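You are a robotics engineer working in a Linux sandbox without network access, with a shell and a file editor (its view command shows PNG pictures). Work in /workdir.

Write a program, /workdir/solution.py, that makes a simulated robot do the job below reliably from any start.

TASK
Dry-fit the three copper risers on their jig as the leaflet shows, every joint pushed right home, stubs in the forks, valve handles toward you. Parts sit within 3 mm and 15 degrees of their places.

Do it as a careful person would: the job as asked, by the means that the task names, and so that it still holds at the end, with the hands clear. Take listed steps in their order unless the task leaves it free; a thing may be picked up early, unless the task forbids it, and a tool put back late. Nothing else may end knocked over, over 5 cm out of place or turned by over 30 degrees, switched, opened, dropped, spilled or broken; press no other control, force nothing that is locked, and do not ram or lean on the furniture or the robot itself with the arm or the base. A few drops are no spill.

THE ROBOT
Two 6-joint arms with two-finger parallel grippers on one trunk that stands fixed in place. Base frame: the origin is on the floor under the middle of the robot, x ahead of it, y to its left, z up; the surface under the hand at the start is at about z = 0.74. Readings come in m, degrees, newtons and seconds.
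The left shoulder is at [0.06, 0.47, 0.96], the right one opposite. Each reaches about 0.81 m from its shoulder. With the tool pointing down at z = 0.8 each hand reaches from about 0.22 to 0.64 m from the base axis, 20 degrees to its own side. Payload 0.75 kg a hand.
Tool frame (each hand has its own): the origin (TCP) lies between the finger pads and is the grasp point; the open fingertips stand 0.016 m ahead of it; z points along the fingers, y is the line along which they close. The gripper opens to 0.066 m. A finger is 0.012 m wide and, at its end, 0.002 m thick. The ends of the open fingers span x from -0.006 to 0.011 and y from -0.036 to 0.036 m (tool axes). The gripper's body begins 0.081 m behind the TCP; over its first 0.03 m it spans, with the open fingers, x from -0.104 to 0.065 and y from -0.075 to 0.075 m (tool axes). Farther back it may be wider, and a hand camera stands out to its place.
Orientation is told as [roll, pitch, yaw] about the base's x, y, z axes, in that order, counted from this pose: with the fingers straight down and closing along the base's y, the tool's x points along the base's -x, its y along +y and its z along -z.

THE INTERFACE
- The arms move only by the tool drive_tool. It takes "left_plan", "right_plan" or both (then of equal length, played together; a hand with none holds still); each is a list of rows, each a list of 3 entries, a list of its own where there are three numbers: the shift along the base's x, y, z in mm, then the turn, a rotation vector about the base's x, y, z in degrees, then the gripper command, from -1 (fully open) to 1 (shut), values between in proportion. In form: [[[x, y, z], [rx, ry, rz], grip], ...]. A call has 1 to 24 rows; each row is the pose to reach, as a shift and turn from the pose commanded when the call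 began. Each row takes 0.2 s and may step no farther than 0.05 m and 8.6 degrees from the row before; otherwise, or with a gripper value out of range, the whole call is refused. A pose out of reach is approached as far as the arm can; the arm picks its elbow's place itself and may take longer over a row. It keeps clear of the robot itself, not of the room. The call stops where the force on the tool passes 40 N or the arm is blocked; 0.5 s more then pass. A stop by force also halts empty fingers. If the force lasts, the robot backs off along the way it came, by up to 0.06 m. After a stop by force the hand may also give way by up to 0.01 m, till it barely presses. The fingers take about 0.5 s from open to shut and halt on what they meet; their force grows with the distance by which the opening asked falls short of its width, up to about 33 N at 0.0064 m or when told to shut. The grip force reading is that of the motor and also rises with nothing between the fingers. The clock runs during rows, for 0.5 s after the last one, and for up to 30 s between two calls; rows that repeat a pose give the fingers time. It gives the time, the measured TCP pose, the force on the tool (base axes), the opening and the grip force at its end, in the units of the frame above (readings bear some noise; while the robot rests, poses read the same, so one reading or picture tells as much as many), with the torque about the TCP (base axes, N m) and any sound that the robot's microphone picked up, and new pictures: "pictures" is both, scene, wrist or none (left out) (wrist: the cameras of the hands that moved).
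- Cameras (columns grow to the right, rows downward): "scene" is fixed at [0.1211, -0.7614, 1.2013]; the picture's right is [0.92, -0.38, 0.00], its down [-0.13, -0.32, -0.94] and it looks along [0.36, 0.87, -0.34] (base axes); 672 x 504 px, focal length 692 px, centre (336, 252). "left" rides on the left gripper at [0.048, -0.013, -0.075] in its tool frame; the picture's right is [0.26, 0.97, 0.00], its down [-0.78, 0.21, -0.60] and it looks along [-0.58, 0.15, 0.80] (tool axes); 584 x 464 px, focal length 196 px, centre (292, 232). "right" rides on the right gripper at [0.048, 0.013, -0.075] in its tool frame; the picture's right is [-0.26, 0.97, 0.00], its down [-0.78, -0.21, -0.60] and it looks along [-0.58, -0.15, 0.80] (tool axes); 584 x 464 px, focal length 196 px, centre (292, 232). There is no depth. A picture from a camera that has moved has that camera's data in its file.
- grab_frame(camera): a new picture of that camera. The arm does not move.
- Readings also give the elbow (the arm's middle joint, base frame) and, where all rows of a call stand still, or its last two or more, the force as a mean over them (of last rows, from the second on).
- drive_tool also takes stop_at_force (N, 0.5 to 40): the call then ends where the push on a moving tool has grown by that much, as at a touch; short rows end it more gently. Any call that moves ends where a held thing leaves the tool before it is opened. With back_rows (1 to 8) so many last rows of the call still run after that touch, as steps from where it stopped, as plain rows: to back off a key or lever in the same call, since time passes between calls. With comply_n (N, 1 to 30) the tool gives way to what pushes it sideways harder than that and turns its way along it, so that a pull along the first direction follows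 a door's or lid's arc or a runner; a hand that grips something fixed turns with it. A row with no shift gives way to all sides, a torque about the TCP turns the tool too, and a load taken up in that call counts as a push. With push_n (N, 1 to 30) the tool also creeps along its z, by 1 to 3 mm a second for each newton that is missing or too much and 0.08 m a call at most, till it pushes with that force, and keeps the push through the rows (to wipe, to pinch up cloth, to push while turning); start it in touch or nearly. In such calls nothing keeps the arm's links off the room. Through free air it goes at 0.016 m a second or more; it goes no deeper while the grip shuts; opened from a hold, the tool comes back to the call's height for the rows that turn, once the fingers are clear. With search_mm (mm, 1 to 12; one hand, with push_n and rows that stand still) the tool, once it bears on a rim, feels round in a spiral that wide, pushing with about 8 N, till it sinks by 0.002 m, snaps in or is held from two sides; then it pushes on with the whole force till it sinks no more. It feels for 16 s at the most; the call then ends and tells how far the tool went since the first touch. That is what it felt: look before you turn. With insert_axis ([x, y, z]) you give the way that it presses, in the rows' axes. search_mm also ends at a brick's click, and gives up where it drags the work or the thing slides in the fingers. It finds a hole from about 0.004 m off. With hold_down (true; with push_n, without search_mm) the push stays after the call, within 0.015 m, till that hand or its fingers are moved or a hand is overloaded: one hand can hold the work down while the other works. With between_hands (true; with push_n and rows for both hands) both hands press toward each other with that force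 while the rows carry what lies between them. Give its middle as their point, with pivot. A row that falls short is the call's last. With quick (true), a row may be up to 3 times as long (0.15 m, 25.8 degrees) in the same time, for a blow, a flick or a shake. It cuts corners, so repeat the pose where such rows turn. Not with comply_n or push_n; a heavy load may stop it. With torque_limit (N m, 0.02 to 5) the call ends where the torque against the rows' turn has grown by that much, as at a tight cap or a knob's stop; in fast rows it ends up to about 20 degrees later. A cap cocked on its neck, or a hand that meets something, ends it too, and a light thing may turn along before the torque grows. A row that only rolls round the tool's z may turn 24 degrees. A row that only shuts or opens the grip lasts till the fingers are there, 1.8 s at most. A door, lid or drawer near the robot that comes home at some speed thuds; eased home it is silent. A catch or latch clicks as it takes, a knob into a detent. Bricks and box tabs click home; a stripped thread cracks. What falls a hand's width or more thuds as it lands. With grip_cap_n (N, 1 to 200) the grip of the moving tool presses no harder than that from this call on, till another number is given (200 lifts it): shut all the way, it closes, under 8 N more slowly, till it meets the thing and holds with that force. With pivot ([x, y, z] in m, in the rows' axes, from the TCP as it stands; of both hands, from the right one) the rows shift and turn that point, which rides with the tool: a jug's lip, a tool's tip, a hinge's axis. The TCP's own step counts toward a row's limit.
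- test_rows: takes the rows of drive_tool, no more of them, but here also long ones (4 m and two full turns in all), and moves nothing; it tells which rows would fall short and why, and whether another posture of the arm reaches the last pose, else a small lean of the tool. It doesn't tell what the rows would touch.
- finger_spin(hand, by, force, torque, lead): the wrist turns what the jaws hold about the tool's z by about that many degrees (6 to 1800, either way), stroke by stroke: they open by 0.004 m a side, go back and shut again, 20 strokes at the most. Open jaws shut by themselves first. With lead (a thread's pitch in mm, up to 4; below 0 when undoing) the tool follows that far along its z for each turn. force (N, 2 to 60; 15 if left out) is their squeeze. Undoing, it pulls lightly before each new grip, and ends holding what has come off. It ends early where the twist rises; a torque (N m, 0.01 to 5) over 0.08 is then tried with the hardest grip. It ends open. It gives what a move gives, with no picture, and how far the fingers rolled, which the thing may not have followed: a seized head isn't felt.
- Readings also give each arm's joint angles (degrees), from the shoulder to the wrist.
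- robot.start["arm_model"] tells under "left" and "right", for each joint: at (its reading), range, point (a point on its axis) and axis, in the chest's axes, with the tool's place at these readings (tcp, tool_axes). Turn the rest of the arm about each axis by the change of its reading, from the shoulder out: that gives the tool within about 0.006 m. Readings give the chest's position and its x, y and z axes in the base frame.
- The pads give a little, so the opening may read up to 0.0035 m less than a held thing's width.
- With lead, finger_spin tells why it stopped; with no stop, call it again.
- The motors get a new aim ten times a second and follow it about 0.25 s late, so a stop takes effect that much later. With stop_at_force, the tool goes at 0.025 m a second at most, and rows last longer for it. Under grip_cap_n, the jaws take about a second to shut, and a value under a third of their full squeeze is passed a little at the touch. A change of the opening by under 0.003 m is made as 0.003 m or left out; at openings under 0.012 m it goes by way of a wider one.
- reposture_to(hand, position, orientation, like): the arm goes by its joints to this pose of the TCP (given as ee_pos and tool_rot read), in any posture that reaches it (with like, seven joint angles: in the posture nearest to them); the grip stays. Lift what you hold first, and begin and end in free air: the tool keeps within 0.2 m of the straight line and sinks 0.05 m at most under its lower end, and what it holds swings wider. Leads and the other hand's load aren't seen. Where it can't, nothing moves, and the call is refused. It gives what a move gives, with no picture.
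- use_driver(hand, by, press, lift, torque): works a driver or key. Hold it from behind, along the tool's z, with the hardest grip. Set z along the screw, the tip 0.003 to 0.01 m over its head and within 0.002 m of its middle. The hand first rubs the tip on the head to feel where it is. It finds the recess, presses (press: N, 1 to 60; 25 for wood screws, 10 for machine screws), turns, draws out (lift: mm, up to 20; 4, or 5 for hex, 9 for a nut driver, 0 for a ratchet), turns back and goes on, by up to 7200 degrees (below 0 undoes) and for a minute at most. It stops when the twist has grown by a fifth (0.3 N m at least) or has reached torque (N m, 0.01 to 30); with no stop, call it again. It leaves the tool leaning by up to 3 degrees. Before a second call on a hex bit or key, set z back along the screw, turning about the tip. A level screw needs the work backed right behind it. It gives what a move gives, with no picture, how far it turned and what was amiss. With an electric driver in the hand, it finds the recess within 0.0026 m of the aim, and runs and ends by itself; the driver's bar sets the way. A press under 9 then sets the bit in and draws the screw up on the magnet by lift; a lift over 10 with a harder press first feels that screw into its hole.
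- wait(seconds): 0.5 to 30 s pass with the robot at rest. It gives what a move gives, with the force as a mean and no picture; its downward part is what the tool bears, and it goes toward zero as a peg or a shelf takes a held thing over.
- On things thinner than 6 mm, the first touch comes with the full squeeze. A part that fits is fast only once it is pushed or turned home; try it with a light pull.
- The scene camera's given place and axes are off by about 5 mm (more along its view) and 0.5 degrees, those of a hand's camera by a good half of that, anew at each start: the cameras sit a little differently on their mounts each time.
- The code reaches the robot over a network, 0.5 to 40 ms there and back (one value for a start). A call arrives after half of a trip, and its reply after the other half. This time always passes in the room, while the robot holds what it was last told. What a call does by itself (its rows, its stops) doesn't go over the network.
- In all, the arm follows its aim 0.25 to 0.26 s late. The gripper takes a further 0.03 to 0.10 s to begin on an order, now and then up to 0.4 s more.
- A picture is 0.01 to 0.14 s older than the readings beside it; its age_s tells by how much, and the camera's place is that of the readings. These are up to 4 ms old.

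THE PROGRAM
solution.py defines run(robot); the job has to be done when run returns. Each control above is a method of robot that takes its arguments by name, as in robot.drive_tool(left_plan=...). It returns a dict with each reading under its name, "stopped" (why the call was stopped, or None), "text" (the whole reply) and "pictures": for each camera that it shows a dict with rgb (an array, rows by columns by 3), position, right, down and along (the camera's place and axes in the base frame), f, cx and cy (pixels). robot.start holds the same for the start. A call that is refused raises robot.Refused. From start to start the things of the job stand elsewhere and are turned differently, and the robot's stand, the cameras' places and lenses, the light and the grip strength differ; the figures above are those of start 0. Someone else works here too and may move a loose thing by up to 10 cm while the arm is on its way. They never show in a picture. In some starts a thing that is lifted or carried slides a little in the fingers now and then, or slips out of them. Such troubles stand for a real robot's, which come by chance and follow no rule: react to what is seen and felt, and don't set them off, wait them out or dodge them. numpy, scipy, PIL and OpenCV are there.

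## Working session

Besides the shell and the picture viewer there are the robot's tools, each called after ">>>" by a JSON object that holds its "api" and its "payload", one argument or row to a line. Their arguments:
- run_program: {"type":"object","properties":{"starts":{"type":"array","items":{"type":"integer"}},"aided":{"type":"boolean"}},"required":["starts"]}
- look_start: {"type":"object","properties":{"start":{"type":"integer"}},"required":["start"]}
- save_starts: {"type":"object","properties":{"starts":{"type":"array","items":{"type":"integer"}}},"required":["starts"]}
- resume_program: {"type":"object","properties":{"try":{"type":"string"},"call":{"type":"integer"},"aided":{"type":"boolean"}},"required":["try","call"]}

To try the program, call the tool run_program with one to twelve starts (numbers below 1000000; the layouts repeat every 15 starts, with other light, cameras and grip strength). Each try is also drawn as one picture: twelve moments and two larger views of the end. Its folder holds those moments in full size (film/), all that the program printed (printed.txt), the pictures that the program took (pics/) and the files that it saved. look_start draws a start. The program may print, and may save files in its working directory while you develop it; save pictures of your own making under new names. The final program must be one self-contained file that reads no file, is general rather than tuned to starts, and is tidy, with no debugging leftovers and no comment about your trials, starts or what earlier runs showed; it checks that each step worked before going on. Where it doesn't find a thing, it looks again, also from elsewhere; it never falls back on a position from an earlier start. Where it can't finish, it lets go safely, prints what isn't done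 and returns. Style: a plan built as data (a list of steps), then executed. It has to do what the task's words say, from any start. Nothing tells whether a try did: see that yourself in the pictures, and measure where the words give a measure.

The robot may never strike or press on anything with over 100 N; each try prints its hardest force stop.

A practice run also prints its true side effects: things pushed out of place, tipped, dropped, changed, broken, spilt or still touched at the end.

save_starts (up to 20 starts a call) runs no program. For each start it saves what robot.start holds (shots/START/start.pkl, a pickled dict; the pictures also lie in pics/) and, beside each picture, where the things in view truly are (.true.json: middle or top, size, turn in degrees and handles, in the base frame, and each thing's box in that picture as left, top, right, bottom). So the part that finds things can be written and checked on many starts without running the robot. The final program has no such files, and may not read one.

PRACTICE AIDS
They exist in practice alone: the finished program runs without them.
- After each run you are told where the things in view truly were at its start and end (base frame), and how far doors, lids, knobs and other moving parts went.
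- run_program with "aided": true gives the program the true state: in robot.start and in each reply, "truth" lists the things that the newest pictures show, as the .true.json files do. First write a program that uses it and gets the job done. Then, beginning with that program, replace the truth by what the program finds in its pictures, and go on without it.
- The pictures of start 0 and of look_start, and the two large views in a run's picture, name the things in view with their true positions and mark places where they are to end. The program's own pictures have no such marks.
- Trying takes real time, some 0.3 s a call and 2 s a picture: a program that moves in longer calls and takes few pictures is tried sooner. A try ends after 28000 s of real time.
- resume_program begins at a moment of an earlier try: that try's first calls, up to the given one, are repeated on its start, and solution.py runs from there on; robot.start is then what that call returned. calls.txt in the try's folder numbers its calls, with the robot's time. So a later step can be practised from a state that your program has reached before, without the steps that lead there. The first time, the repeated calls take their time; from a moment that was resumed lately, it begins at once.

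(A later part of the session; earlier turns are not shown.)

>>> {"api": "run_program", "payload": {
  "starts": [15,16,21,22,24,26],
  "aided": true
}}

```text
start 15: the program ran to its end; ended at 1520 s after 700 calls; force stops 0; side effects: none; picture: runs/042_start15/film.png
truly, at the start (base frame, m): medium cut tube middle [0.408, 0.172, 0.778], turned 90.0 degrees; medium cut tube middle [0.456, 0.218, 0.778], turned 90.0 degrees; medium cut tube middle [0.504, 0.172, 0.778], turned 90.0 degrees; bright copper tee middle [0.299, 0.065, 0.749], turned -164.0 degrees; bright copper tee middle [0.309, -0.16, 0.749], turned -178.0 degrees; bright copper elbow middle [0.367, -0.015, 0.749], turned 149.0 degrees; long cut tube middle [0.613, -0.201, 0.748], turned 8.0 degrees; bright end cap middle [0.643, 0.16, 0.747], turned -131.0 degrees; long cut tube middle [0.432, -0.066, 0.748], turned -3.0 degrees; bright end cap middle [0.629, -0.126, 0.747], turned 5.0 degrees; long cut tube middle [0.39, -0.107, 0.748], turned -11.0 degrees; bright end cap middle [0.296, -0.031, 0.747], turned 83.0 degrees; short cut tube middle [0.465, 0.277, 0.762], turned -109.0 degrees; short cut tube middle [0.353, 0.333, 0.762], turned 53.0 degrees; red-handled ball valve middle [0.612, -0.007, 0.765], turned -178.0 degrees; water hammer arrester middle [0.512, 0.249, 0.78], turned -34.0 degrees
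truly, at the end (base frame, m): medium cut tube middle [0.545, 0.0, 0.801], turned 8.0 degrees; medium cut tube middle [0.545, -0.08, 0.797], turned 88.0 degrees; medium cut tube middle [0.545, 0.08, 0.801], turned -4.0 degrees; bright copper tee middle [0.538, 0.08, 0.845], turned -90.0 degrees; bright copper tee middle [0.537, 0.0, 0.845], turned 90.0 degrees; bright copper elbow middle [0.536, -0.08, 0.836], turned 90.0 degrees; long cut tube middle [0.483, -0.08, 0.845], turned 89.0 degrees; bright end cap middle [0.636, 0.069, 0.747], turned -137.0 degrees; long cut tube middle [0.486, 0.0, 0.845], turned -67.0 degrees; bright end cap middle [0.444, 0.08, 0.844], turned 90.0 degrees; long cut tube middle [0.486, 0.08, 0.845], turned -87.0 degrees; bright end cap middle [0.444, -0.001, 0.844], turned 88.0 degrees; short cut tube middle [0.465, 0.277, 0.762], turned -109.0 degrees; short cut tube middle [0.353, 0.333, 0.762], turned 53.0 degrees; red-handled ball valve middle [0.366, -0.209, 0.765], turned -170.0 degrees; water hammer arrester middle [0.512, 0.249, 0.78], turned -34.0 degrees
Trouble: a cap is not where it was.
Trouble: no hand can take a cap.
Trouble: no hand can take a cap.
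Trouble: no hand can take a cap.
Trouble: no hand can take a cap.
Trouble: no hand can take a cap.
Trouble: no hand can take a cap.
Trouble: no hand can take a cap.
Trouble: no hand can take a cap.
undone 14 ['mount cap of the return riser', 'mount short tube of the cold riser', 'mount short tube of the hot riser']

start 16: the program ran to its end; ended at 1847 s after 864 calls; force stops 0; side effects: none; picture: runs/042_start16/film.png
truly, at the start (base frame, m): medium cut tube middle [0.408, 0.272, 0.778], turned 90.0 degrees; medium cut tube middle [0.456, 0.318, 0.778], turned 90.0 degrees; medium cut tube middle [0.504, 0.272, 0.778], turned 90.0 degrees; bright copper tee middle [0.35, 0.274, 0.749], turned -171.0 degrees; bright copper tee middle [0.287, -0.006, 0.749], turned 170.0 degrees; bright copper elbow middle [0.407, 0.137, 0.749], turned 164.0 degrees; long cut tube middle [0.572, -0.093, 0.748], turned 0.0 degrees; bright end cap middle [0.336, 0.027, 0.747], turned 146.0 degrees; long cut tube middle [0.517, -0.097, 0.754], turned 44.0 degrees; bright end cap middle [0.603, 0.079, 0.747], turned 141.0 degrees; long cut tube middle [0.396, -0.084, 0.748], turned 0.0 degrees; bright end cap middle [0.263, 0.226, 0.747], turned -124.0 degrees; short cut tube middle [0.282, 0.298, 0.762], turned 43.0 degrees; short cut tube middle [0.352, 0.161, 0.762], turned 134.0 degrees; red-handled ball valve middle [0.296, 0.095, 0.765], turned 99.0 degrees; water hammer arrester middle [0.471, 0.375, 0.78], turned -93.0 degrees
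truly, at the end (base frame, m): medium cut tube middle [0.545, 0.02, 0.797], turned -21.0 degrees; medium cut tube middle [0.545, 0.18, 0.8], turned -12.0 degrees; bright copper tee middle [0.537, 0.1, 0.845], turned -90.0 degrees; bright copper tee middle [0.537, 0.18, 0.845], turned -90.0 degrees; bright copper elbow middle [0.536, 0.02, 0.836], turned 90.0 degrees; long cut tube middle [0.483, 0.02, 0.845], turned 84.0 degrees; bright end cap middle [0.442, 0.02, 0.843], turned -87.0 degrees; long cut tube middle [0.484, 0.179, 0.845], turned 91.0 degrees; bright end cap middle [0.443, 0.099, 0.845], turned 90.0 degrees; long cut tube middle [0.484, 0.1, 0.845], turned 90.0 degrees; bright end cap middle [0.442, 0.179, 0.845], turned -89.0 degrees; short cut tube middle [0.545, 0.18, 0.879], turned 138.0 degrees; short cut tube middle [0.545, 0.1, 0.879], turned -148.0 degrees; red-handled ball valve middle [0.534, 0.18, 0.914], turned -91.0 degrees; water hammer arrester middle [0.544, 0.1, 0.966], turned 164.0 degrees; blue-handled ball valve middle [0.534, 0.1, 0.914], turned -91.0 degrees
Trouble: a long tube is not where it was.
undone 0 []

start 21: the program ran to its end; ended at 1551 s after 672 calls; force stops 0; side effects: none; picture: runs/042_start21/film.png
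truly, at the start (base frame, m): medium cut tube middle [0.408, 0.172, 0.778], turned 90.0 degrees; medium cut tube middle [0.456, 0.218, 0.778], turned 90.0 degrees; medium cut tube middle [0.504, 0.172, 0.778], turned 90.0 degrees; bright copper tee middle [0.29, 0.131, 0.749], turned -154.0 degrees; bright copper tee middle [0.291, -0.084, 0.749], turned 169.0 degrees; bright copper elbow middle [0.38, -0.019, 0.749], turned 176.0 degrees; long cut tube middle [0.538, -0.19, 0.754], turned 0.0 degrees; bright end cap middle [0.546, 0.14, 0.747], turned 58.0 degrees; long cut tube middle [0.49, -0.19, 0.754], turned 0.0 degrees; bright end cap middle [0.433, -0.026, 0.747], turned 80.0 degrees; long cut tube middle [0.442, -0.19, 0.754], turned 0.0 degrees; bright end cap middle [0.425, 0.062, 0.747], turned 7.0 degrees; short cut tube middle [0.306, 0.251, 0.762], turned 70.0 degrees; short cut tube middle [0.437, 0.276, 0.762], turned -10.0 degrees; red-handled ball valve middle [0.385, -0.103, 0.765], turned -90.0 degrees; water hammer arrester middle [0.363, 0.21, 0.78], turned 49.0 degrees
truly, at the end (base frame, m): medium cut tube middle [0.545, 0.081, 0.801], turned 138.0 degrees; medium cut tube middle [0.545, -0.08, 0.797], turned 98.0 degrees; medium cut tube middle [0.545, 0.0, 0.801], turned 122.0 degrees; bright copper tee middle [0.536, 0.086, 0.846], turned -115.0 degrees; bright copper tee middle [0.538, 0.0, 0.845], turned 90.0 degrees; bright copper elbow middle [0.536, -0.08, 0.836], turned 90.0 degrees; long cut tube middle [0.489, 0.108, 0.841], turned -94.0 degrees; bright end cap middle [0.448, 0.081, 0.749], turned -92.0 degrees; long cut tube middle [0.486, -0.001, 0.845], turned 88.0 degrees; bright end cap middle [0.445, -0.001, 0.844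], turned -89.0 degrees; long cut tube middle [0.483, -0.08, 0.845], turned -75.0 degrees; bright end cap middle [0.375, 0.051, 0.747], turned 19.0 degrees; short cut tube middle [0.306, 0.251, 0.762], turned 70.0 degrees; short cut tube middle [0.437, 0.276, 0.762], turned -10.0 degrees; red-handled ball valve middle [0.385, -0.103, 0.765], turned -90.0 degrees; water hammer arrester middle [0.363, 0.21, 0.78], turned 49.0 degrees
Trouble: a cap is not where it was.
Trouble: no long tube is to be found.
Trouble: no hand can take a long tube.
Trouble: no hand can take a long tube.
Trouble: no hand can take a long tube.
Trouble: no hand can take a long tube.
Trouble: no hand can take a long tube.
Trouble: no hand can take a long tube.
undone 18 ['mount long tube of the hot riser', 'review long tube of the hot riser', 'mount cap of the hot riser']

start 22: the program ran to its end; ended at 1961 s after 872 calls; force stops 0; side effects: none; picture: runs/042_start22/film.png
truly, at the start (base frame, m): medium cut tube middle [0.408, 0.172, 0.778], turned 90.0 degrees; medium cut tube middle [0.456, 0.218, 0.778], turned 90.0 degrees; medium cut tube middle [0.504, 0.172, 0.778], turned 90.0 degrees; bright copper tee middle [0.305, 0.221, 0.749], turned -162.0 degrees; bright copper tee middle [0.302, -0.183, 0.749], turned 139.0 degrees; bright copper elbow middle [0.392, -0.057, 0.749], turned 173.0 degrees; long cut tube middle [0.642, -0.187, 0.748], turned 26.0 degrees; bright end cap middle [0.359, 0.216, 0.747], turned 111.0 degrees; long cut tube middle [0.558, -0.202, 0.754], turned -162.0 degrees; bright end cap middle [0.602, 0.072, 0.747], turned -8.0 degrees; long cut tube middle [0.442, -0.19, 0.754], turned 0.0 degrees; bright end cap middle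 [0.473, 0.137, 0.747], turned 28.0 degrees; short cut tube middle [0.364, 0.264, 0.762], turned 168.0 degrees; short cut tube middle [0.386, 0.332, 0.762], turned 49.0 degrees; red-handled ball valve middle [0.385, -0.137, 0.765], turned 13.0 degrees; water hammer arrester middle [0.42, 0.098, 0.78], turned 131.0 degrees
truly, at the end (base frame, m): medium cut tube middle [0.546, 0.0, 0.801], turned -44.0 degrees; medium cut tube middle [0.545, -0.08, 0.797], turned -33.0 degrees; medium cut tube middle [0.546, 0.08, 0.801], turned -13.0 degrees; bright copper tee middle [0.538, 0.079, 0.845], turned -90.0 degrees; bright copper tee middle [0.538, 0.0, 0.845], turned 90.0 degrees; bright copper elbow middle [0.535, -0.08, 0.836], turned 91.0 degrees; long cut tube middle [0.481, -0.08, 0.844], turned 89.0 degrees; bright end cap middle [0.445, 0.08, 0.844], turned -90.0 degrees; long cut tube middle [0.486, 0.0, 0.845], turned -1.0 degrees; bright end cap middle [0.445, 0.0, 0.844], turned -90.0 degrees; long cut tube middle [0.487, 0.08, 0.845], turned 43.0 degrees; short cut tube middle [0.364, 0.264, 0.762], turned 168.0 degrees; short cut tube middle [0.386, 0.332, 0.762], turned 49.0 degrees; red-handled ball valve middle [0.385, -0.137, 0.765], turned 13.0 degrees; water hammer arrester middle [0.276, 0.15, 0.78], turned 60.0 degrees; blue-handled ball valve middle [0.322, 0.075, 0.765], turned 118.0 degrees
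Trouble: no elbow is to be found.
Trouble: a cap is not where it was.
Trouble: no hand can take a cap.
Trouble: no hand can take a cap.
Trouble: no hand can take a cap.
Trouble: no hand can take a cap.
Trouble: no hand can take a cap.
Trouble: no hand can take a cap.
undone 15 ['mount cap of the return riser', 'review cap of the return riser', 'mount short tube of the cold riser']

start 24: the program ran to its end; ended at 2405 s after 1096 calls; force stops 0; side effects: none; picture: runs/042_start24/film.png
truly, at the start (base frame, m): medium cut tube middle [0.508, 0.122, 0.778], turned 90.0 degrees; medium cut tube middle [0.556, 0.168, 0.778], turned 90.0 degrees; medium cut tube middle [0.604, 0.122, 0.778], turned 90.0 degrees; bright copper tee middle [0.409, 0.108, 0.749], turned -176.0 degrees; bright copper tee middle [0.386, -0.23, 0.749], turned 149.0 degrees; bright copper elbow middle [0.513, -0.026, 0.749], turned 132.0 degrees; long cut tube middle [0.69, -0.271, 0.748], turned -11.0 degrees; bright end cap middle [0.411, 0.164, 0.747], turned 102.0 degrees; long cut tube middle [0.613, -0.246, 0.754], turned 178.0 degrees; bright end cap middle [0.368, 0.183, 0.747], turned -126.0 degrees; long cut tube middle [0.493, -0.235, 0.748], turned -5.0 degrees; bright end cap middle [0.431, -0.104, 0.747], turned -177.0 degrees; short cut tube middle [0.436, -0.161, 0.762], turned -41.0 degrees; short cut tube middle [0.537, -0.106, 0.762], turned -9.0 degrees; red-handled ball valve middle [0.471, -0.259, 0.765], turned 176.0 degrees; water hammer arrester middle [0.539, 0.038, 0.78], turned 40.0 degrees
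truly, at the end (base frame, m): medium cut tube middle [0.645, -0.05, 0.8], turned 100.0 degrees; medium cut tube middle [0.645, -0.13, 0.797], turned 62.0 degrees; medium cut tube middle [0.645, 0.03, 0.801], turned 8.0 degrees; bright copper tee middle [0.637, 0.031, 0.845], turned 90.0 degrees; bright copper tee middle [0.637, -0.05, 0.845], turned -89.0 degrees; bright copper elbow middle [0.636, -0.13, 0.836], turned 90.0 degrees; long cut tube middle [0.583, -0.13, 0.845], turned 86.0 degrees; bright end cap middle [0.542, 0.03, 0.844], turned -90.0 degrees; long cut tube middle [0.584, 0.03, 0.845], turned 90.0 degrees; bright end cap middle [0.541, -0.131, 0.844], turned -98.0 degrees; long cut tube middle [0.584, -0.051, 0.845], turned -89.0 degrees; bright end cap middle [0.543, -0.051, 0.845], turned -89.0 degrees; short cut tube middle [0.644, 0.031, 0.88], turned -56.0 degrees; short cut tube middle [0.645, -0.05, 0.879], turned -70.0 degrees; red-handled ball valve middle [0.403, -0.059, 0.764], turned -131.0 degrees; water hammer arrester middle [0.424, 0.224, 0.753], turned 68.0 degrees
Trouble: a short tube is not where it was.
Trouble: a medium tube is not where it was.
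Trouble: a red valve is not where it was.
Trouble: no red valve is to be found.
Trouble: a red valve is not where it was.
Trouble: a red valve is not where it was.
Trouble: a red valve is not where it was.
Trouble: a red valve is not where it was.
Trouble: no red valve is to be found.
Trouble: a red valve is not where it was.
undone 10 ['mount red valve of the hot riser', 'mount arrester of the cold riser', 'mount arrester of the hot riser']

start 26: the program ran to its end; ended at 1249 s after 607 calls; force stops 0; side effects: none; picture: runs/042_start26/film.png
truly, at the start (base frame, m): medium cut tube middle [0.458, 0.072, 0.778], turned 90.0 degrees; medium cut tube middle [0.506, 0.118, 0.778], turned 90.0 degrees; medium cut tube middle [0.554, 0.072, 0.778], turned 90.0 degrees; bright copper tee middle [0.388, 0.029, 0.749], turned -154.0 degrees; bright copper tee middle [0.419, -0.311, 0.749], turned -174.0 degrees; bright copper elbow middle [0.403, -0.113, 0.749], turned 169.0 degrees; long cut tube middle [0.674, -0.256, 0.748], turned -4.0 degrees; bright end cap middle [0.394, -0.178, 0.747], turned -46.0 degrees; long cut tube middle [0.479, -0.169, 0.748], turned 17.0 degrees; bright end cap middle [0.335, 0.119, 0.747], turned 3.0 degrees; long cut tube middle [0.461, -0.28, 0.748], turned 0.0 degrees; bright end cap middle [0.621, -0.361, 0.747], turned -175.0 degrees; short cut tube middle [0.349, 0.194, 0.762], turned 77.0 degrees; short cut tube middle [0.711, 0.11, 0.762], turned 179.0 degrees; red-handled ball valve middle [0.33, -0.176, 0.765], turned 21.0 degrees; water hammer arrester middle [0.645, -0.024, 0.78], turned 150.0 degrees
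truly, at the end (base frame, m): medium cut tube middle [0.595, -0.1, 0.801], turned 146.0 degrees; medium cut tube middle [0.595, -0.18, 0.797], turned 114.0 degrees; medium cut tube middle [0.595, -0.02, 0.801], turned 4.0 degrees; bright copper tee middle [0.587, -0.02, 0.845], turned -90.0 degrees; bright copper tee middle [0.587, -0.101, 0.845], turned 90.0 degrees; bright copper elbow middle [0.586, -0.179, 0.836], turned 90.0 degrees; long cut tube middle [0.535, -0.101, 0.845], turned 88.0 degrees; bright end cap middle [0.492, -0.18, 0.843], turned -87.0 degrees; long cut tube middle [0.533, -0.18, 0.845], turned -81.0 degrees; bright end cap middle [0.494, -0.1, 0.845], turned 90.0 degrees; long cut tube middle [0.535, -0.02, 0.845], turned 88.0 degrees; bright end cap middle [0.494, -0.02, 0.844], turned 91.0 degrees; short cut tube middle [0.595, -0.101, 0.88], turned -1.0 degrees; short cut tube middle [0.711, 0.11, 0.762], turned 179.0 degrees; red-handled ball valve middle [0.33, -0.176, 0.765], turned 21.0 degrees; water hammer arrester middle [0.334, -0.278, 0.78], turned -170.0 degrees
Trouble: no hand can take a short tube.
Trouble: no hand can take a short tube.
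Trouble: no hand can take a short tube.
Trouble: no hand can take a short tube.
Trouble: no hand can take a short tube.
Trouble: no hand can take a short tube.
Trouble: no hand can take a short tube.
Trouble: no hand can take a short tube.
undone 12 ['mount short tube of the hot riser', 'mount blue valve of the cold riser', 'mount red valve of the hot riser']
```

```bash
cd /workdir; python3 tmp/fin.py 042_start16; for s in 15 26; do echo == $s; grep -E "^\[[0-9]+ [0-9]+s\] (take|==|RECOVER|search|  sight)" runs/042_start$s/exp.txt | cut -c1-260 | head -24; done
```

```text
042_start16 864 16 worst 2.4 R-cap(1,0,-2)=2.4 H-cap(-2,-1,0)=2.3
== 15
[69 154s] search done, missing [] ['cap[647, 163, 744]', 'long[437, -64, 746]', 'cap[301, -29, 745]', 'long[394, -104, 746]', 'cap[634, -124, 745]', 'long[618, -198, 746]', 'shor[356, 337, 759]', 'elbo[371, -13, 746]', 'medi[412, 174, 775]', 'tee[303, 67, 746]
[69 154s] == survey jig [549.56   2.01 755.65] missing [] clock 170 cpu 21 mem 494
[69 226s] take red valve@[67, -7] R c8.9 hold[0, 0, 43] d12 az48/t40/r180 > az55/t40/r-180 STAGE[-180, -210, 7]
[73 250s]   sight True 0.59 [-0.5 -0.3  0.2] [-0.  0. -0.] [616.4  -5.  762.2] red (612,-7,765 t0 y-178)
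[83 300s] take medium tube@[-137, 173] L c6.5 hold[0, 0, 52] d8 az0/t50/r-0 > az-90/t50/r-0
[88 323s]   sight True 0.80 [-0.   0.1  0.2] [-0.  0.  0.] [412.2 174.6 775.3] medi(408,172,778 t0 y90)
[115 381s] == mount cold medium tube -> [] clock 314 cpu 86 mem 494
[115 387s] take medium tube@[-41, 172] L c3.7 hold[0, 0, 45] d2 az10/t50/r-0 > az-84/t50/r-0
[121 405s]   sight True 0.79 [0.5 1.3 0.3] [ 0.  0. -0.] [508.9 175.6 774.7] medi(504,172,778 t0 y90)
[159 465s] == mount hot medium tube -> [] clock 400 cpu 97 mem 494
[159 472s] take medium tube@[-89, 219] L c2.9 hold[0, 0, 45] d2 az-141/t0/r-141 > az-126/t0/r-127 STAGE[-180, 50, 14]
[164 483s]   sight True 0.62 [-0.7  1.4 -0.4] [ 0.  0. -0.] [459.8 222.1 773.5] medi(456,218,778 t0 y90)
[175 499s] take medium tube@[-181, 50] R c2.7 hold[0, 0, 31] d8 az80/t60/r0 > az78/t60/r0
[180 507s]   sight True 0.60 [ 1.3  0.6 -1.5] [ 0.  0. -0.] [369.4  52.3 768.9] medi(364,49,772 t0 y90)
[206 548s] == mount return medium tube -> [] clock 501 cpu 111 mem 494
[206 548s] take tee@[-237, -161] R c5.1 hold[0, 0, 44] d12 az-88/t20/r-179 > az90/t70/r0
[211 558s]   sight True 0.66 [ 0.1 -0.2 -1.2] [-0.  0. -0.] [ 313.6 -159.3  746. ] tee(309,-160,749 t90 y-178)
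[235 617s] == mount cold tee -> [] clock 554 cpu 115 mem 494
[235 617s] take tee@[-246, 65] L c4.4 hold[0, 0, 44] d12 az107/t20/r-179 > az-90/t70/r-0
[239 629s]   sight True 0.72 [-1.1  1.4 -0.1] [-0.  0.  0.] [302.   68.3 746.5] tee(299,65,749 t90 y-164)
[266 689s] == mount hot tee -> [] clock 610 cpu 119 mem 494
[266 690s] take elbow@[-178, -14] R c7.8 hold[0, 0, 7] d12 az-162/t9/r-176 > az90/t80/r0
[270 698s]   sight True 0.62 [-0.4 -0.7 -0.6] [ 0. -0.  0.] [371.1 -13.1 746.2] elbo(367,-15,749 t90 y149)
[295 745s] == mount return elbow -> [] clock 662 cpu 124 mem 494
== 26
[66 147s] search done, missing [] ['cap[337, 118, 747]', 'long[480, -171, 749]', 'cap[394, -180, 748]', 'long[674, -259, 751]', 'elbo[404, -115, 748]', 'shor[714, 107, 764]', 'long[462, -282, 749]', 'cap[621, -364, 750]', 'tee[418, -313, 750]', 'arre[646, -27,
[66 147s] == survey jig [ 596.67 -102.76  759.5 ] missing [] clock 159 cpu 19 mem 468
[66 158s] take arrester@[49, 76] R c6.6 hold[0, 0, 66] d8 az60/t50/r-0 > az99/t50/r-0 STAGE[-260, -180, 22]
[69 165s]   sight True 0.73 [ 0.  -0.  -0.7] [0. 0. 0.] [645.8 -27.2 782.2] arre(645,-24,780 t0 y150)
[80 210s] take arrester@[-94, 73] R c4.4 hold[0, 0, 42] d2 az9/t31/r180 > az-20/t30/r180 STAGE[-150, 60, 22]
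[83 223s]   sight True 0.62 [-0.4  0.1  0.7] [-0.  0.  0.] [502.4 -28.9 782.1] arre(334,-278,780 t0 y-170)
[94 259s] take medium tube@[-137, 172] R c6.2 hold[0, 0, 45] d12 az30/t40/r0 > az83/t40/r-1
[98 271s]   sight True 0.57 [2.2 1.2 1. ] [-0. -0. -0.] [462.5  71.9 778. ] medi(458,72,778 t0 y90)
[126 329s] == mount cold medium tube -> [] clock 301 cpu 50 mem 468
[126 339s] take medium tube@[-41, 172] L c6.6 hold[0, 0, 52] d12 az10/t60/r-0 > az-72/t60/r0
[130 355s]   sight True 0.61 [1.7 0.8 1.3] [ 0.  0. -0.] [558.7  70.5 779.3] medi(554,72,778 t0 y90)
[159 416s] == mount hot medium tube -> [] clock 372 cpu 64 mem 468
[159 418s] take medium tube@[-89, 219] R c4.6 hold[0, 0, 38] d8 az59/t50/r-0 > az83/t50/r-0
[163 426s]   sight True 0.48 [2.3 1.4 1.5] [-0.  0. -0.] [511.5 118.1 778.9] medi(506,118,778 t0 y90)
[203 490s] == mount return medium tube -> [] clock 453 cpu 69 mem 468
[203 492s] take tee@[-177, -211] R c5.0 hold[0, 0, 44] d12 az-83/t21/r-179 > az90/t70/r-0
[208 500s]   sight True 0.69 [ 0.2  1.4 -0.1] [-0.  0. -0.] [ 418.7 -311.6  749.7] tee(419,-311,749 t90 y-174)
[236 546s] == mount cold tee -> [] clock 511 cpu 74 mem 468
[236 549s] take tee@[-209, 130] R c14.3 hold[0, 0, 44] d12 az115/t39/r179 > az170/t50/r0 STAGE[-200, -150, 7] BLOCK arrester
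[242 561s]   sight True 0.71 [0.  0.  0.2] [0. 0. 0.] [389.2  28.2 748.8] tee(388,29,749 t90 y-154)
[253 586s] take tee@[-202, -150] R c3.9 hold[0, 0, 44] d2 az-85/t60/r0 > az14/t60/r-0
[258 598s]   sight True 0.63 [ 1.  -2.4  0. ] [-0. -1. -2.] [ 395.1 -254.4  765.8] tee(395,-253,765 t0 y168)
[285 672s] == mount hot tee -> [] clock 613 cpu 82 mem 468
[285 673s] take elbow@[-193, -13] R c8.3 hold[0, 0, 7] d12 az-142/t10/r-175 > az90/t80/r-0
```

```bash
cd /workdir && for s in 15 ; do echo == $s; grep -E "^\[[0-9]+ [0-9]+s\] (take|==|RECOVER|search|  sight)" runs/042_start$s/exp.txt | cut -c1-330 | sed -n '25,56p'; done; grep -E "^\[[0-9]+ [0-9]+s\] (take|==|RECOVER|search|  sight)" runs/042_start26/exp.txt | grep -A3 "short" | cut -c1-200 | tail -12
```

```text
== 15
[295 747s] take long tube@[-113, -66] R c6.3 hold[0, 0, 61] d12 az87/t30/r-180 > az10/t30/r-168
[301 761s]   sight True 0.72 [-0.3 -1.  -0.7] [-0.  0.  0.] [436.6 -65.  745.9] long(432,-66,748 t90 y-3)
[337 834s] == mount cold long tube -> ['review'] clock 753 cpu 130 mem 494
[352 864s] == review cold long tube -> ['refit'] clock 799 cpu 133 mem 494
[380 956s] == refit cold long tube -> ['review'] clock 864 cpu 137 mem 494
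[386 979s] == review cold long tube -> [] clock 885 cpu 139 mem 494
[386 983s] take long tube@[-155, -106] R c6.2 hold[0, 0, 47] d12 az-101/t0/r-0 > az-40/t0/r0 STAGE[-170, -80, -10]
[390 993s]   sight True 0.74 [-0.3 -1.2 -0.6] [ 0. -0. -0.] [ 394.4 -105.5  745.9] long(390,-107,748 t90 y-11)
[399 1014s] take long tube@[-169, -80] L c5.5 hold[0, 0, 54] d12 az-40/t20/r-180 > az-0/t20/r179
[404 1030s]   sight True 0.54 [ 1.2  2.5 -0. ] [0. 0. 1.] [381.1 -76.8 746.3] long(378,-78,748 t90 y-131)
[436 1103s] == mount hot long tube -> [] clock 993 cpu 148 mem 494
[436 1104s] take long tube@[68, -201] R c6.7 hold[0, 0, 54] d12 az53/t14/r134 > az30/t11/r-149
[441 1117s]   sight True 0.80 [-0.5 -0.3 -0.5] [-0. -0.  1.] [ 617.9 -198.7  745.9] long(613,-201,748 t90 y8)
[476 1185s] == mount return long tube -> [] clock 1076 cpu 154 mem 494
[476 1189s] take cap@[-249, -31] R c5.1 hold[0, 0, 11] d12 az90/t50/r0 > az20/t43/r-153
[481 1202s]   sight True 0.59 [-0.   0.5 -1.4] [-0.  0.  0.] [300.6 -28.8 744.3] cap(296,-31,747 t0 y83)
[646 1700s] == mount cold cap -> [] clock 1384 cpu 186 mem 494
[646 1702s] take cap@[98, 160] L c6.7 hold[0, 0, 11] d12 az-30/t30/r-0 > az0/t60/r180
[651 1712s]   sight False 0.03 [ 1.3 -0.2  0.2] [ 0. -0.  0.] [648.6 162.4 744.4] cap(636,69,747 t0 y-137)
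[651 1712s] RECOVER a cap is not where it was ['work', 'mount', 'fetch', 'take']
[662 1737s] search done, missing [] ['cap[634, -124, 745]', 'shor[356, 337, 759]', 'arre[345, 256, 778]', 'blue[396, 114, 762]', 'shor[469, 280, 759]', 'red [371, -208, 763]', 'arre[516, 251, 778]', 'cap[641, 73, 744]']
[662 1737s] == recovered, missing [] clock 1430 cpu 192 mem 494
[662 1738s] take cap@[84, -126] R c7.0 hold[0, 0, 11] d12 az70/t50/r-0 > az31/t48/r-138
[665 1744s]   sight True 0.64 [ 0.3  0.7 -0.5] [-0. -0. -0.] [ 634.2 -122.8  744.9] cap(629,-126,747 t0 y5)
[697 1830s] == mount hot cap -> [] clock 1501 cpu 197 mem 494
[697 1831s] RECOVER no hand can take a cap ['work', 'mount', 'fetch', 'next_move']
[697 1831s] == recovered, missing [] clock 1501 cpu 197 mem 494
[697 1831s] RECOVER no hand can take a cap ['work', 'mount', 'fetch', 'next_move']
[697 1831s] == recovered, missing [] clock 1501 cpu 198 mem 494
[697 1832s] RECOVER no hand can take a cap ['work', 'mount', 'fetch', 'next_move']
[697 1832s] == recovered, missing [] clock 1501 cpu 199 mem 494
[697 1833s] RECOVER no hand can take a cap ['work', 'mount', 'fetch', 'next_move']
[604 1450s] RECOVER no hand can take a short tube ['work', 'mount', 'fetch', 'next_move']
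[604 1450s] == recovered, missing [] clock 1230 cpu 131 mem 468
[604 1451s] RECOVER no hand can take a short tube ['work', 'mount', 'fetch', 'next_move']
[604 1451s] == recovered, missing [] clock 1230 cpu 132 mem 468
[604 1452s] RECOVER no hand can take a short tube ['work', 'mount', 'fetch', 'next_move']
[604 1452s] == recovered, missing [] clock 1230 cpu 133 mem 468
[604 1453s] RECOVER no hand can take a short tube ['work', 'mount', 'fetch', 'next_move']
[604 1453s] == recovered, missing [] clock 1230 cpu 134 mem 468
[604 1453s] RECOVER no hand can take a short tube ['work', 'mount', 'fetch', 'next_move']
[604 1453s] == recovered, missing [] clock 1230 cpu 135 mem 468
[604 1454s] RECOVER None None
[604 1454s] == recovered, missing [] clock 1230 cpu 135 mem 468
```

View /workdir/runs/042_start15/film.png

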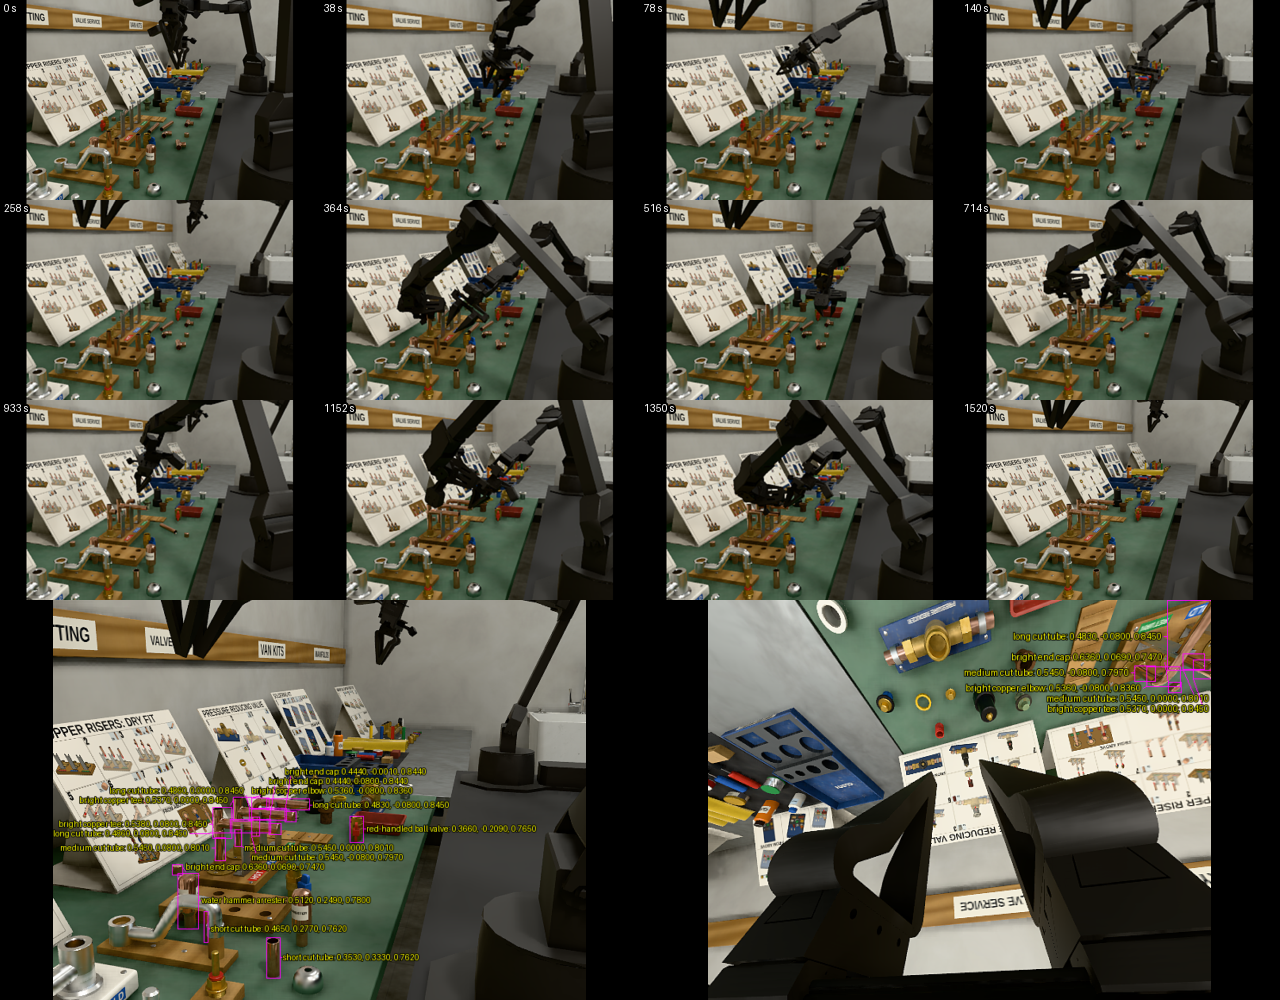

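```bash
cd /workdir && grep -E "^\[[0-9]+ [0-9]+s\] (take|==|RECOVER|search|  sight|   !!)" runs/042_start21/exp.txt | cut -c1-210 | sed -n '/return long tube/,$p' | head -34
```

```text
[411 1066s] == mount return long tube -> [] clock 914 cpu 153 mem 502
[411 1070s] take cap@[-112, -26] R c4.6 hold[0, 0, 11] d12 az1/t50/r0 > az15/t42/r-162
[417 1085s]   sight True 0.66 [0.8 1.1 0.1] [-0. -0. -0.] [433.  -23.1 749. ] cap(433,-26,747 t0 y80)
[449 1176s] == mount cold cap -> [] clock 1002 cpu 161 mem 502
[449 1179s] take cap@[-120, 62] L c5.1 hold[0, 0, 11] d12 az30/t50/r-0 > az21/t43/r-153
[455 1192s]   sight False 0.18 [ 0.8  0.2 -0.1] [ 0.  0. -0.] [423.5  64.4 748.9] cap(375,51,747 t0 y19)
[455 1192s] RECOVER a cap is not where it was ['work', 'mount', 'fetch', 'take']
[464 1218s] search done, missing [] ['shor[433, 279, 764]', 'arre[386, 131, 782]', 'arre[359, 211, 783]', 'red [385, -102, 766]', 'shor[302, 252, 764]', 'blue[280, 51, 766]', 'cap[353, 71, 749]', 'cap[373, 53, 
[464 1218s] == recovered, missing [] clock 1044 cpu 168 mem 502
[464 1222s] take cap@[-190, 70] L c6.6 hold[0, 0, 11] d8 az-39/t20/r1 > az7/t71/r-161
[467 1228s]   sight True 0.76 [ 0.6 -0.3 -0.3] [ 0. -0.  0.] [353.3  70.8 748.6] cap(355,70,747 t0 y-2)
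[515 1325s] == mount hot cap -> ['review'] clock 1130 cpu 181 mem 502
[532 1365s] == review hot cap -> ['refit'] clock 1185 cpu 185 mem 502
[543 1383s] == refit hot cap -> ['review', 'mount', 'review'] clock 1212 cpu 187 mem 502
[557 1420s] == review hot long tube -> ['refit'] clock 1250 cpu 190 mem 502
[568 1442s] == refit hot long tube -> ['review', 'mount', 'review'] clock 1277 cpu 191 mem 502
[583 1487s] == review hot tee -> ['refit'] clock 1320 cpu 194 mem 502
[609 1564s] == refit hot tee -> ['review'] clock 1371 cpu 196 mem 502
[626 1603s] == review hot tee -> [] clock 1417 cpu 199 mem 502
[626 1603s] RECOVER no long tube is to be found ['work', 'mount', 'fetch', 'next_move']
[672 1723s] search done, missing [] ['shor[433, 279, 764]', 'arre[386, 131, 782]', 'arre[359, 211, 783]', 'red [385, -102, 766]', 'shor[302, 252, 764]', 'blue[280, 51, 766]', 'cap[373, 53, 748]', 'cap[265, 44, 
[672 1723s] == recovered, missing [] clock 1551 cpu 219 mem 502
[672 1724s] RECOVER no hand can take a long tube ['work', 'mount', 'fetch', 'next_move']
[672 1724s] == recovered, missing [] clock 1551 cpu 220 mem 502
[672 1725s] RECOVER no hand can take a long tube ['work', 'mount', 'fetch', 'next_move']
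[672 1725s] == recovered, missing [] clock 1551 cpu 221 mem 502
[672 1726s] RECOVER no hand can take a long tube ['work', 'mount', 'fetch', 'next_move']
[672 1726s] == recovered, missing [] clock 1551 cpu 222 mem 502
[672 1727s] RECOVER no hand can take a long tube ['work', 'mount', 'fetch', 'next_move']
[672 1727s] == recovered, missing [] clock 1551 cpu 223 mem 502
[672 1728s] RECOVER no hand can take a long tube ['work', 'mount', 'fetch', 'next_move']
[672 1728s] == recovered, missing [] clock 1551 cpu 224 mem 502
[672 1729s] RECOVER None None
[672 1729s] == recovered, missing [] clock 1551 cpu 225 mem 502
```

```bash
cd /workdir && grep -E "^\[[0-9]+ [0-9]+s\] (take|==|RECOVER|search|  sight|   !!)" runs/042_start22/exp.txt | cut -c1-210 | grep -v "sight True" | head -70
```

```text
[65 144s] search done, missing [] ['cap[606, 68, 741]', 'long[645, -192, 741]', 'medi[412, 169, 774]', 'shor[391, 330, 759]', 'cap[363, 214, 744]', 'elbo[395, -61, 743]', 'medi[461, 215, 774]', 'long[561, -206,
[65 144s] == survey jig [548.47  -3.94 752.58] missing [] clock 154 cpu 19 mem 490
[65 147s] take cap@[57, 73] L c15.9 hold[0, 0, 11] d12 az-30/t29/r-180 > az41/t30/r-179 STAGE[-170, 30, -11]
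[81 223s] take arrester@[-125, 98] L c2.7 hold[0, 0, 42] d2 az-81/t30/r179 > az-151/t30/r179 STAGE[-270, 150, 22]
[95 273s] take arrester@[-96, 9] L c2.7 hold[0, 0, 42] d2 az-30/t30/r-179 > az-121/t30/r179 STAGE[-250, -60, 22]
[110 321s] take cap@[-71, 136] L c15.3 hold[0, 0, 11] d12 az154/t1/r-106 > az157/t1/r127 STAGE[-230, 0, -11]
[124 380s] take medium tube@[-137, 173] L c7.2 hold[0, 0, 52] d8 az40/t50/r1 > az-91/t50/r-1
[155 449s] == mount cold medium tube -> [] clock 402 cpu 80 mem 490
[155 454s] take medium tube@[-41, 172] L c3.5 hold[0, 0, 38] d8 az20/t49/r0 > az-85/t50/r-1
[187 506s] == mount hot medium tube -> [] clock 467 cpu 89 mem 490
[187 512s] take medium tube@[-89, 219] L c2.9 hold[0, 0, 45] d2 az10/t50/r1 > az-111/t50/r-1 STAGE[-150, 100, 14]
[203 544s] take medium tube@[-149, 100] R c2.7 hold[0, 0, 31] d8 az80/t60/r1 > az78/t60/r1
[234 598s] == mount return medium tube -> [] clock 571 cpu 101 mem 490
[234 599s] take tee@[-244, -184] R c5.0 hold[0, 0, 44] d12 az-133/t20/r179 > az90/t70/r1
[268 692s] == mount cold tee -> [] clock 634 cpu 107 mem 490
[268 692s] take tee@[-241, 222] L c4.4 hold[0, 0, 44] d12 az109/t10/r-179 > az-90/t80/r-1
[296 755s] == mount hot tee -> [] clock 683 cpu 111 mem 490
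[296 756s] take elbow@[-153, -57] R c9.7 hold[-22, 0, 28] d12 az-52/t20/r-179 > az70/t90/r-89
[331 833s] == mount return elbow -> [] clock 751 cpu 116 mem 490
[331 837s] take long tube@[13, -202] R c7.3 hold[0, 0, 61] d12 az74/t20/r180 > az17/t20/r-162
[376 940s] == mount cold long tube -> [] clock 840 cpu 124 mem 490
[376 945s] take long tube@[-104, -191] R c7.8 hold[0, 0, 89] d12 az-90/t0/r-0 > az140/t1/r-0 STAGE[-170, -50, -10]
[391 1005s] take long tube@[-170, -49] L c6.3 hold[0, 0, 61] d12 az-40/t9/r-180 > az-31/t11/r148
[459 1162s] == mount hot long tube -> [] clock 999 cpu 140 mem 490
[459 1163s] take long tube@[98, -188] R c11.1 hold[0, 0, 54] d12 az-19/t30/r-180 > az0/t29/r-180
[495 1234s] == mount return long tube -> [] clock 1070 cpu 146 mem 490
[495 1238s] take cap@[-170, 30] L c6.0 hold[0, 0, 11] d12 az20/t30/r1 > az-7/t60/r166
[529 1340s] == mount cold cap -> [] clock 1145 cpu 156 mem 490
[529 1342s] take cap@[-186, 217] L c6.0 hold[0, 0, 11] d12 az71/t30/r1 > az-7/t60/r166
[566 1443s] == mount hot cap -> [] clock 1223 cpu 163 mem 490
[566 1448s] take cap@[-230, 1] L c9.5 hold[0, 0, 11] d12 az-151/t30/r-1 > az-27/t75/r117
[600 1568s]    !! ['heard: thud']
[602 1570s] == mount return cap -> ['review'] clock 1298 cpu 170 mem 490
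[617 1626s] == review return cap -> ['refit'] clock 1343 cpu 172 mem 490
[626 1651s] == refit return cap -> ['review', 'mount', 'review'] clock 1364 cpu 175 mem 490
[643 1702s] == review return long tube -> ['refit'] clock 1412 cpu 178 mem 490
[651 1716s] == refit return long tube -> ['review', 'mount', 'review'] clock 1430 cpu 179 mem 490
[670 1772s] == review return elbow -> ['refit'] clock 1482 cpu 181 mem 490
[677 1785s] == refit return elbow -> ['review', 'mount', 'review'] clock 1496 cpu 182 mem 490
[685 1809s] == review return medium tube -> [] clock 1521 cpu 183 mem 490
[685 1809s] RECOVER no elbow is to be found ['work', 'mount', 'fetch', 'next_move']
[731 1965s] search done, missing [] ['shor[391, 330, 759]', 'blue[326, 73, 761]', 'shor[369, 262, 759]', 'red [388, -141, 760]', 'arre[279, 147, 777]', 'arre[298, -64, 776]', 'elbo[421, -46, 744]', 'cap[478, -1
[731 1965s] == recovered, missing [] clock 1645 cpu 199 mem 490
[731 1965s] take elbow@[-127, -42] R c7.2 hold[0, 0, 7] d12 az-23/t20/r1 > az-171/t20/r-1 STAGE[-240, -170, -10]
[745 2018s] take elbow@[-239, -170] R c6.6 hold[0, 0, 7] d12 az102/t10/r-177 > az90/t80/r1
[775 2133s] == mount return elbow -> [] clock 1733 cpu 204 mem 490
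[784 2180s] == review return elbow -> [] clock 1768 cpu 211 mem 490
[784 2181s] take long tube@[-130, -265] R c6.1 hold[0, 0, 54] d12 az157/t10/r-180 > az1/t9/r-179
[830 2299s] == mount return long tube -> [] clock 1850 cpu 217 mem 490
[838 2323s] == review return long tube -> [] clock 1872 cpu 218 mem 490
[838 2324s] take cap@[-70, -127] R c5.4 hold[0, 0, 11] d12 az80/t50/r1 > az-7/t40/r171
[841 2331s]   sight False 0.09 [0.7 1.2 0.3] [-0. -0.  0.] [ 478.7 -129.9  742.3] cap(445,0,844 t91 y-90)
[841 2331s] RECOVER a cap is not where it was ['work', 'mount', 'fetch', 'take']
[872 2463s] search done, missing [] ['shor[391, 330, 759]', 'blue[326, 73, 761]', 'shor[369, 262, 759]', 'red [388, -141, 760]', 'arre[279, 147, 777]', 'arre[298, -64, 776]', 'cap[463, 378, 745]']
[872 2463s] == recovered, missing [] clock 1961 cpu 232 mem 490
[872 2464s] RECOVER no hand can take a cap ['work', 'mount', 'fetch', 'next_move']
[872 2464s] == recovered, missing [] clock 1961 cpu 233 mem 490
[872 2465s] RECOVER no hand can take a cap ['work', 'mount', 'fetch', 'next_move']
[872 2465s] == recovered, missing [] clock 1961 cpu 234 mem 490
[872 2466s] RECOVER no hand can take a cap ['work', 'mount', 'fetch', 'next_move']
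[872 2466s] == recovered, missing [] clock 1961 cpu 235 mem 490
[872 2467s] RECOVER no hand can take a cap ['work', 'mount', 'fetch', 'next_move']
[872 2467s] == recovered, missing [] clock 1961 cpu 236 mem 490
[872 2468s] RECOVER no hand can take a cap ['work', 'mount', 'fetch', 'next_move']
[872 2468s] == recovered, missing [] clock 1961 cpu 237 mem 490
[872 2469s] RECOVER None None
[872 2469s] == recovered, missing [] clock 1961 cpu 238 mem 490
```

```bash
cd /workdir && cat > tmp/x.sh <<'EOF'
#!/bin/bash
# run from to [width]
awk -F'[][ ]' -v a=$2 -v b=$3 '$2>=a && $2<=b' /workdir/runs/$1/exp.txt | sed -E 's/^\[([0-9]+) [0-9]+s\]/\1/; s/ bias \[[^]]*\]//; s/  +/ /g; s/medi\([^)]*\) //' | cut -c1-${4:-215}
EOF
chmod +x tmp/x.sh; tmp/x.sh 042_start21 467 545; echo; tmp/x.sh 042_start22 566 618
```

```text
467 sight True 0.76 [ 0.6 -0.3 -0.3] [ 0. -0. 0.] [353.3 70.8 748.6] cap(355,70,747 t0 y-2)
471 width 0.0163
475 watch d107 axis106 own73
477 meas None 0.27 0.56 slip [-0.1 0. -0.1] [ 1. -1. -0.] long[-0.4 -0.4 0.3|-0 2 2] tee(535,85,845 t4 y-117) cap(415,80,847 t90 y-89)
479 meas None 0.28 0.59 slip [-0.1 0. -0.4] [ 1. -2. -0.] long[0.9 -0.0 -0.5|0 2 1] tee(535,85,845 t4 y-117) cap(415,80,847 t90 y-89)
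481 watch d124 axis90 own44
483 meas None 0.25 0.67 slip [-0.1 -0.2 -0.2] [ 1. -3. -0.] long[1.0 -0.3 -0.8|0 1 2] tee(535,85,845 t4 y-117) cap(415,81,847 t90 y-89)
485 meas None 0.25 0.66 slip [-0.2 -0.3 0.1] [ 2. -2. -1.] long[0.4 -0.5 -0.4|0 1 2] tee(535,85,845 t4 y-117) cap(415,81,847 t90 y-89)
486 watch d129 axis78 own34
488 meas None 0.23 0.67 slip [ 0.2 -0.2 -0.5] [-0. -1. -0.] long[1.8 -0.4 -0.3|0 1 0] tee(535,85,845 t4 y-117) cap(415,81,848 t90 y-89)
490 meas None 0.23 0.71 slip [ 0.4 -0.3 -0.5] [ 0. -0. -0.] long[0.5 -0.4 -0.4|0 1 1] tee(535,85,845 t4 y-117) cap(415,81,848 t90 y-89)
492 watch d130 axis103 own76
494 meas [ 4.9 0.8 27.1] tilt 5 0.34 0.63 slip [ 0. -0.7 -0. ] [ 4. -2. -2.] long[-0.6 0.4 -0.4|0 -2 -0] tee(535,85,845 t4 y-117) cap(416,81,848 t90 y-89)
495 hover [17.8 0.8]
497 meas [ 0.1 -0.4 18.6] tilt 2 0.37 0.67 slip [ 0.1 -0.6 -0. ] [ 4. -1. -2.] long[0.2 0.5 -0.4|-0 -2 1] cap(425,80,843 t92 y-88) tee(535,85,845 t4 y-117)
497 hover [18.6 0.4]
498 push to 7.9 0.5N -> 6.2 aside 0.9 [-1.7, 3.6, -1.0]
500 meas [-0.7 0.4 4.2] tilt 1 0.32 0.56 slip [ 0.4 -0.2 -0.2] [ 3. 0. -1.] long[-1.6 0.0 -0.1|0 -1 -0] cap(437,81,843 t91 y-90) tee(535,85,845 t4 y-117)
501 push to 2.3 2.5N -> -2.9 aside 3.7 [0.8, -1.8, -3.9]
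502 push to -6.4 2.5N -> -11.3 aside 3.5 [-2.8, 6.1, 2.5]
505 lay [ 2.3 0.8 -0.5]
507 meas [-0.4 0.1 -2.1] tilt 0 0.46 0.52 slip [ 0.7 0.2 -0.2] [ 3. -1. -2.] long[0.1 0.4 0.0|0 0 1] cap(446,81,844 t90 y-92) tee(535,85,845 t4 y-117)
510 lay [ 1.8 1.5 -1.3]
515 fault amiss 0.45 0.11 long[-0.6 0.3 0.9|-0 -1 2] cap[0.0 0.0 0.0|0 0 0] rel -0.5 tee(535,85,845 t4 y-117)
515 == mount hot cap -> ['review'] clock 1130 cpu 181 mem 502
524 fault amiss 0.31 0.20 long[0.2 -0.8 0.2|-0 -1 3] cap[0.0 0.0 0.0|0 0 0] rel 0.1 tee(535,85,845 t4 y-117)
532 fault amiss 0.35 0.26 long[-0.8 -0.1 0.1|-0 -0 1] cap[0.0 0.0 0.0|0 0 0] rel -0.8 tee(535,85,845 t4 y-117)
532 == review hot cap -> ['refit'] clock 1185 cpu 185 mem 502
543 == refit hot cap -> ['review', 'mount', 'review'] clock 1212 cpu 187 mem 502

566 fault None 0.76 0.57 long[-0.1 -0.0 -0.2|-0 -0 -1] cap[1.2 0.8 -0.9|-0 0 -2] rel -1.3 cap(445,80,844 t91 y-90) tee(538,79,845 t1 y-90) long(487,80,845 t89 y43)
566 == mount hot cap -> [] clock 1223 cpu 163 mem 490
566 take cap@[-230, 1] L c9.5 hold[0, 0, 11] d12 az-151/t30/r-1 > az-27/t75/r117
571 sight True 0.72 [-0.9 0. -0.9] [0. 0. 0.] [317.1 -1.8 743. ] cap(314,1,747 t0 y158)
574 width 0.0165
577 watch d104 axis85 own76
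579 meas [ 1. 1. 29.4] tilt 3 0.74 0.73 slip [-1.6 -0.1 1.4] [ 2. -0. -1.] long[1.0 -0.6 -0.6|-0 -1 0] elbo(537,-80,836 t90 y90) long(483,-80,845 t91 y-84) cap(413,-80,845 t90 y-91)
580 hover [17.5 0.7]
582 meas [-0.7 0.5 16.9] tilt 1 0.76 0.73 slip [-1.6 0. 1.8] [ 2. 0. -1.] long[1.0 -0.5 -0.7|0 -0 0] elbo(537,-80,836 t90 y90) cap(425,-80,844 t92 y-73) long(483,-80,845 t91 y-84)
582 hover [16.9 0.9]
583 push to 8.7 0.5N -> 8.2 aside 0.6 [-0.7, -1.2, -0.9]
585 meas [0. 0. 8.4] tilt 1 0.77 0.61 slip [-1.5 0. 1.4] [ 2. 1. -2.] long[1.1 -0.2 -0.6|0 0 0] elbo(536,-80,836 t90 y90) long(483,-80,845 t90 y-88) cap(434,-80,845 t92 y-77)
586 push to 3.9 2.5N -> 1.5 aside 1.9 [-0.6, -4.6, -0.9]
587 push to -2.0 2.5N -> -3.3 aside 0.9 [-2.4, 0.0, -0.3]
588 push to -6.7 2.5N -> -4.8 aside 3.0 [-1.7, -1.9, 1.8]
589 push to -8.2 2.5N -> -4.0 aside 2.4 [-0.9, -4.4, -1.5]
592 lay [ 2.1 -2.2 6.1]
594 meas [ 0.1 -0.3 -1.9] tilt 0 0.55 0.44 slip [-3.3 -5. 1.1] [ 5. 0. -3.] long[-0.5 -0.1 0.5|-0 1 1] elbo(537,-81,848 t86 y91) cap(442,-82,851 t95 y-61) long(483,-81,854 t94 y-59)
597 lay [ 1.2 -3.3 7. ]
600 !! ['heard: thud']
602 fault amiss 0.20 0.22 long[-0.5 -2.7 0.2|-0 3 6] cap[0.0 0.0 0.0|0 0 0] rel -1.0 medi(545,-80,797 t0 y-33)
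602 == mount return cap -> ['review'] clock 1298 cpu 170 mem 490
609 fault amiss 0.21 0.27 long[-0.2 -1.5 3.0|-1 10 5] cap[0.0 0.0 0.0|0 0 0] rel -1.5 medi(545,-80,797 t0 y-33)
617 fault amiss 0.21 0.24 long[0.6 0.6 -1.6|-0 -2 -3] cap[0.0 0.0 0.0|0 0 0] rel 0.4 medi(545,-80,797 t0 y-33)
617 == review return cap -> ['refit'] clock 1343 cpu 172 mem 490
```

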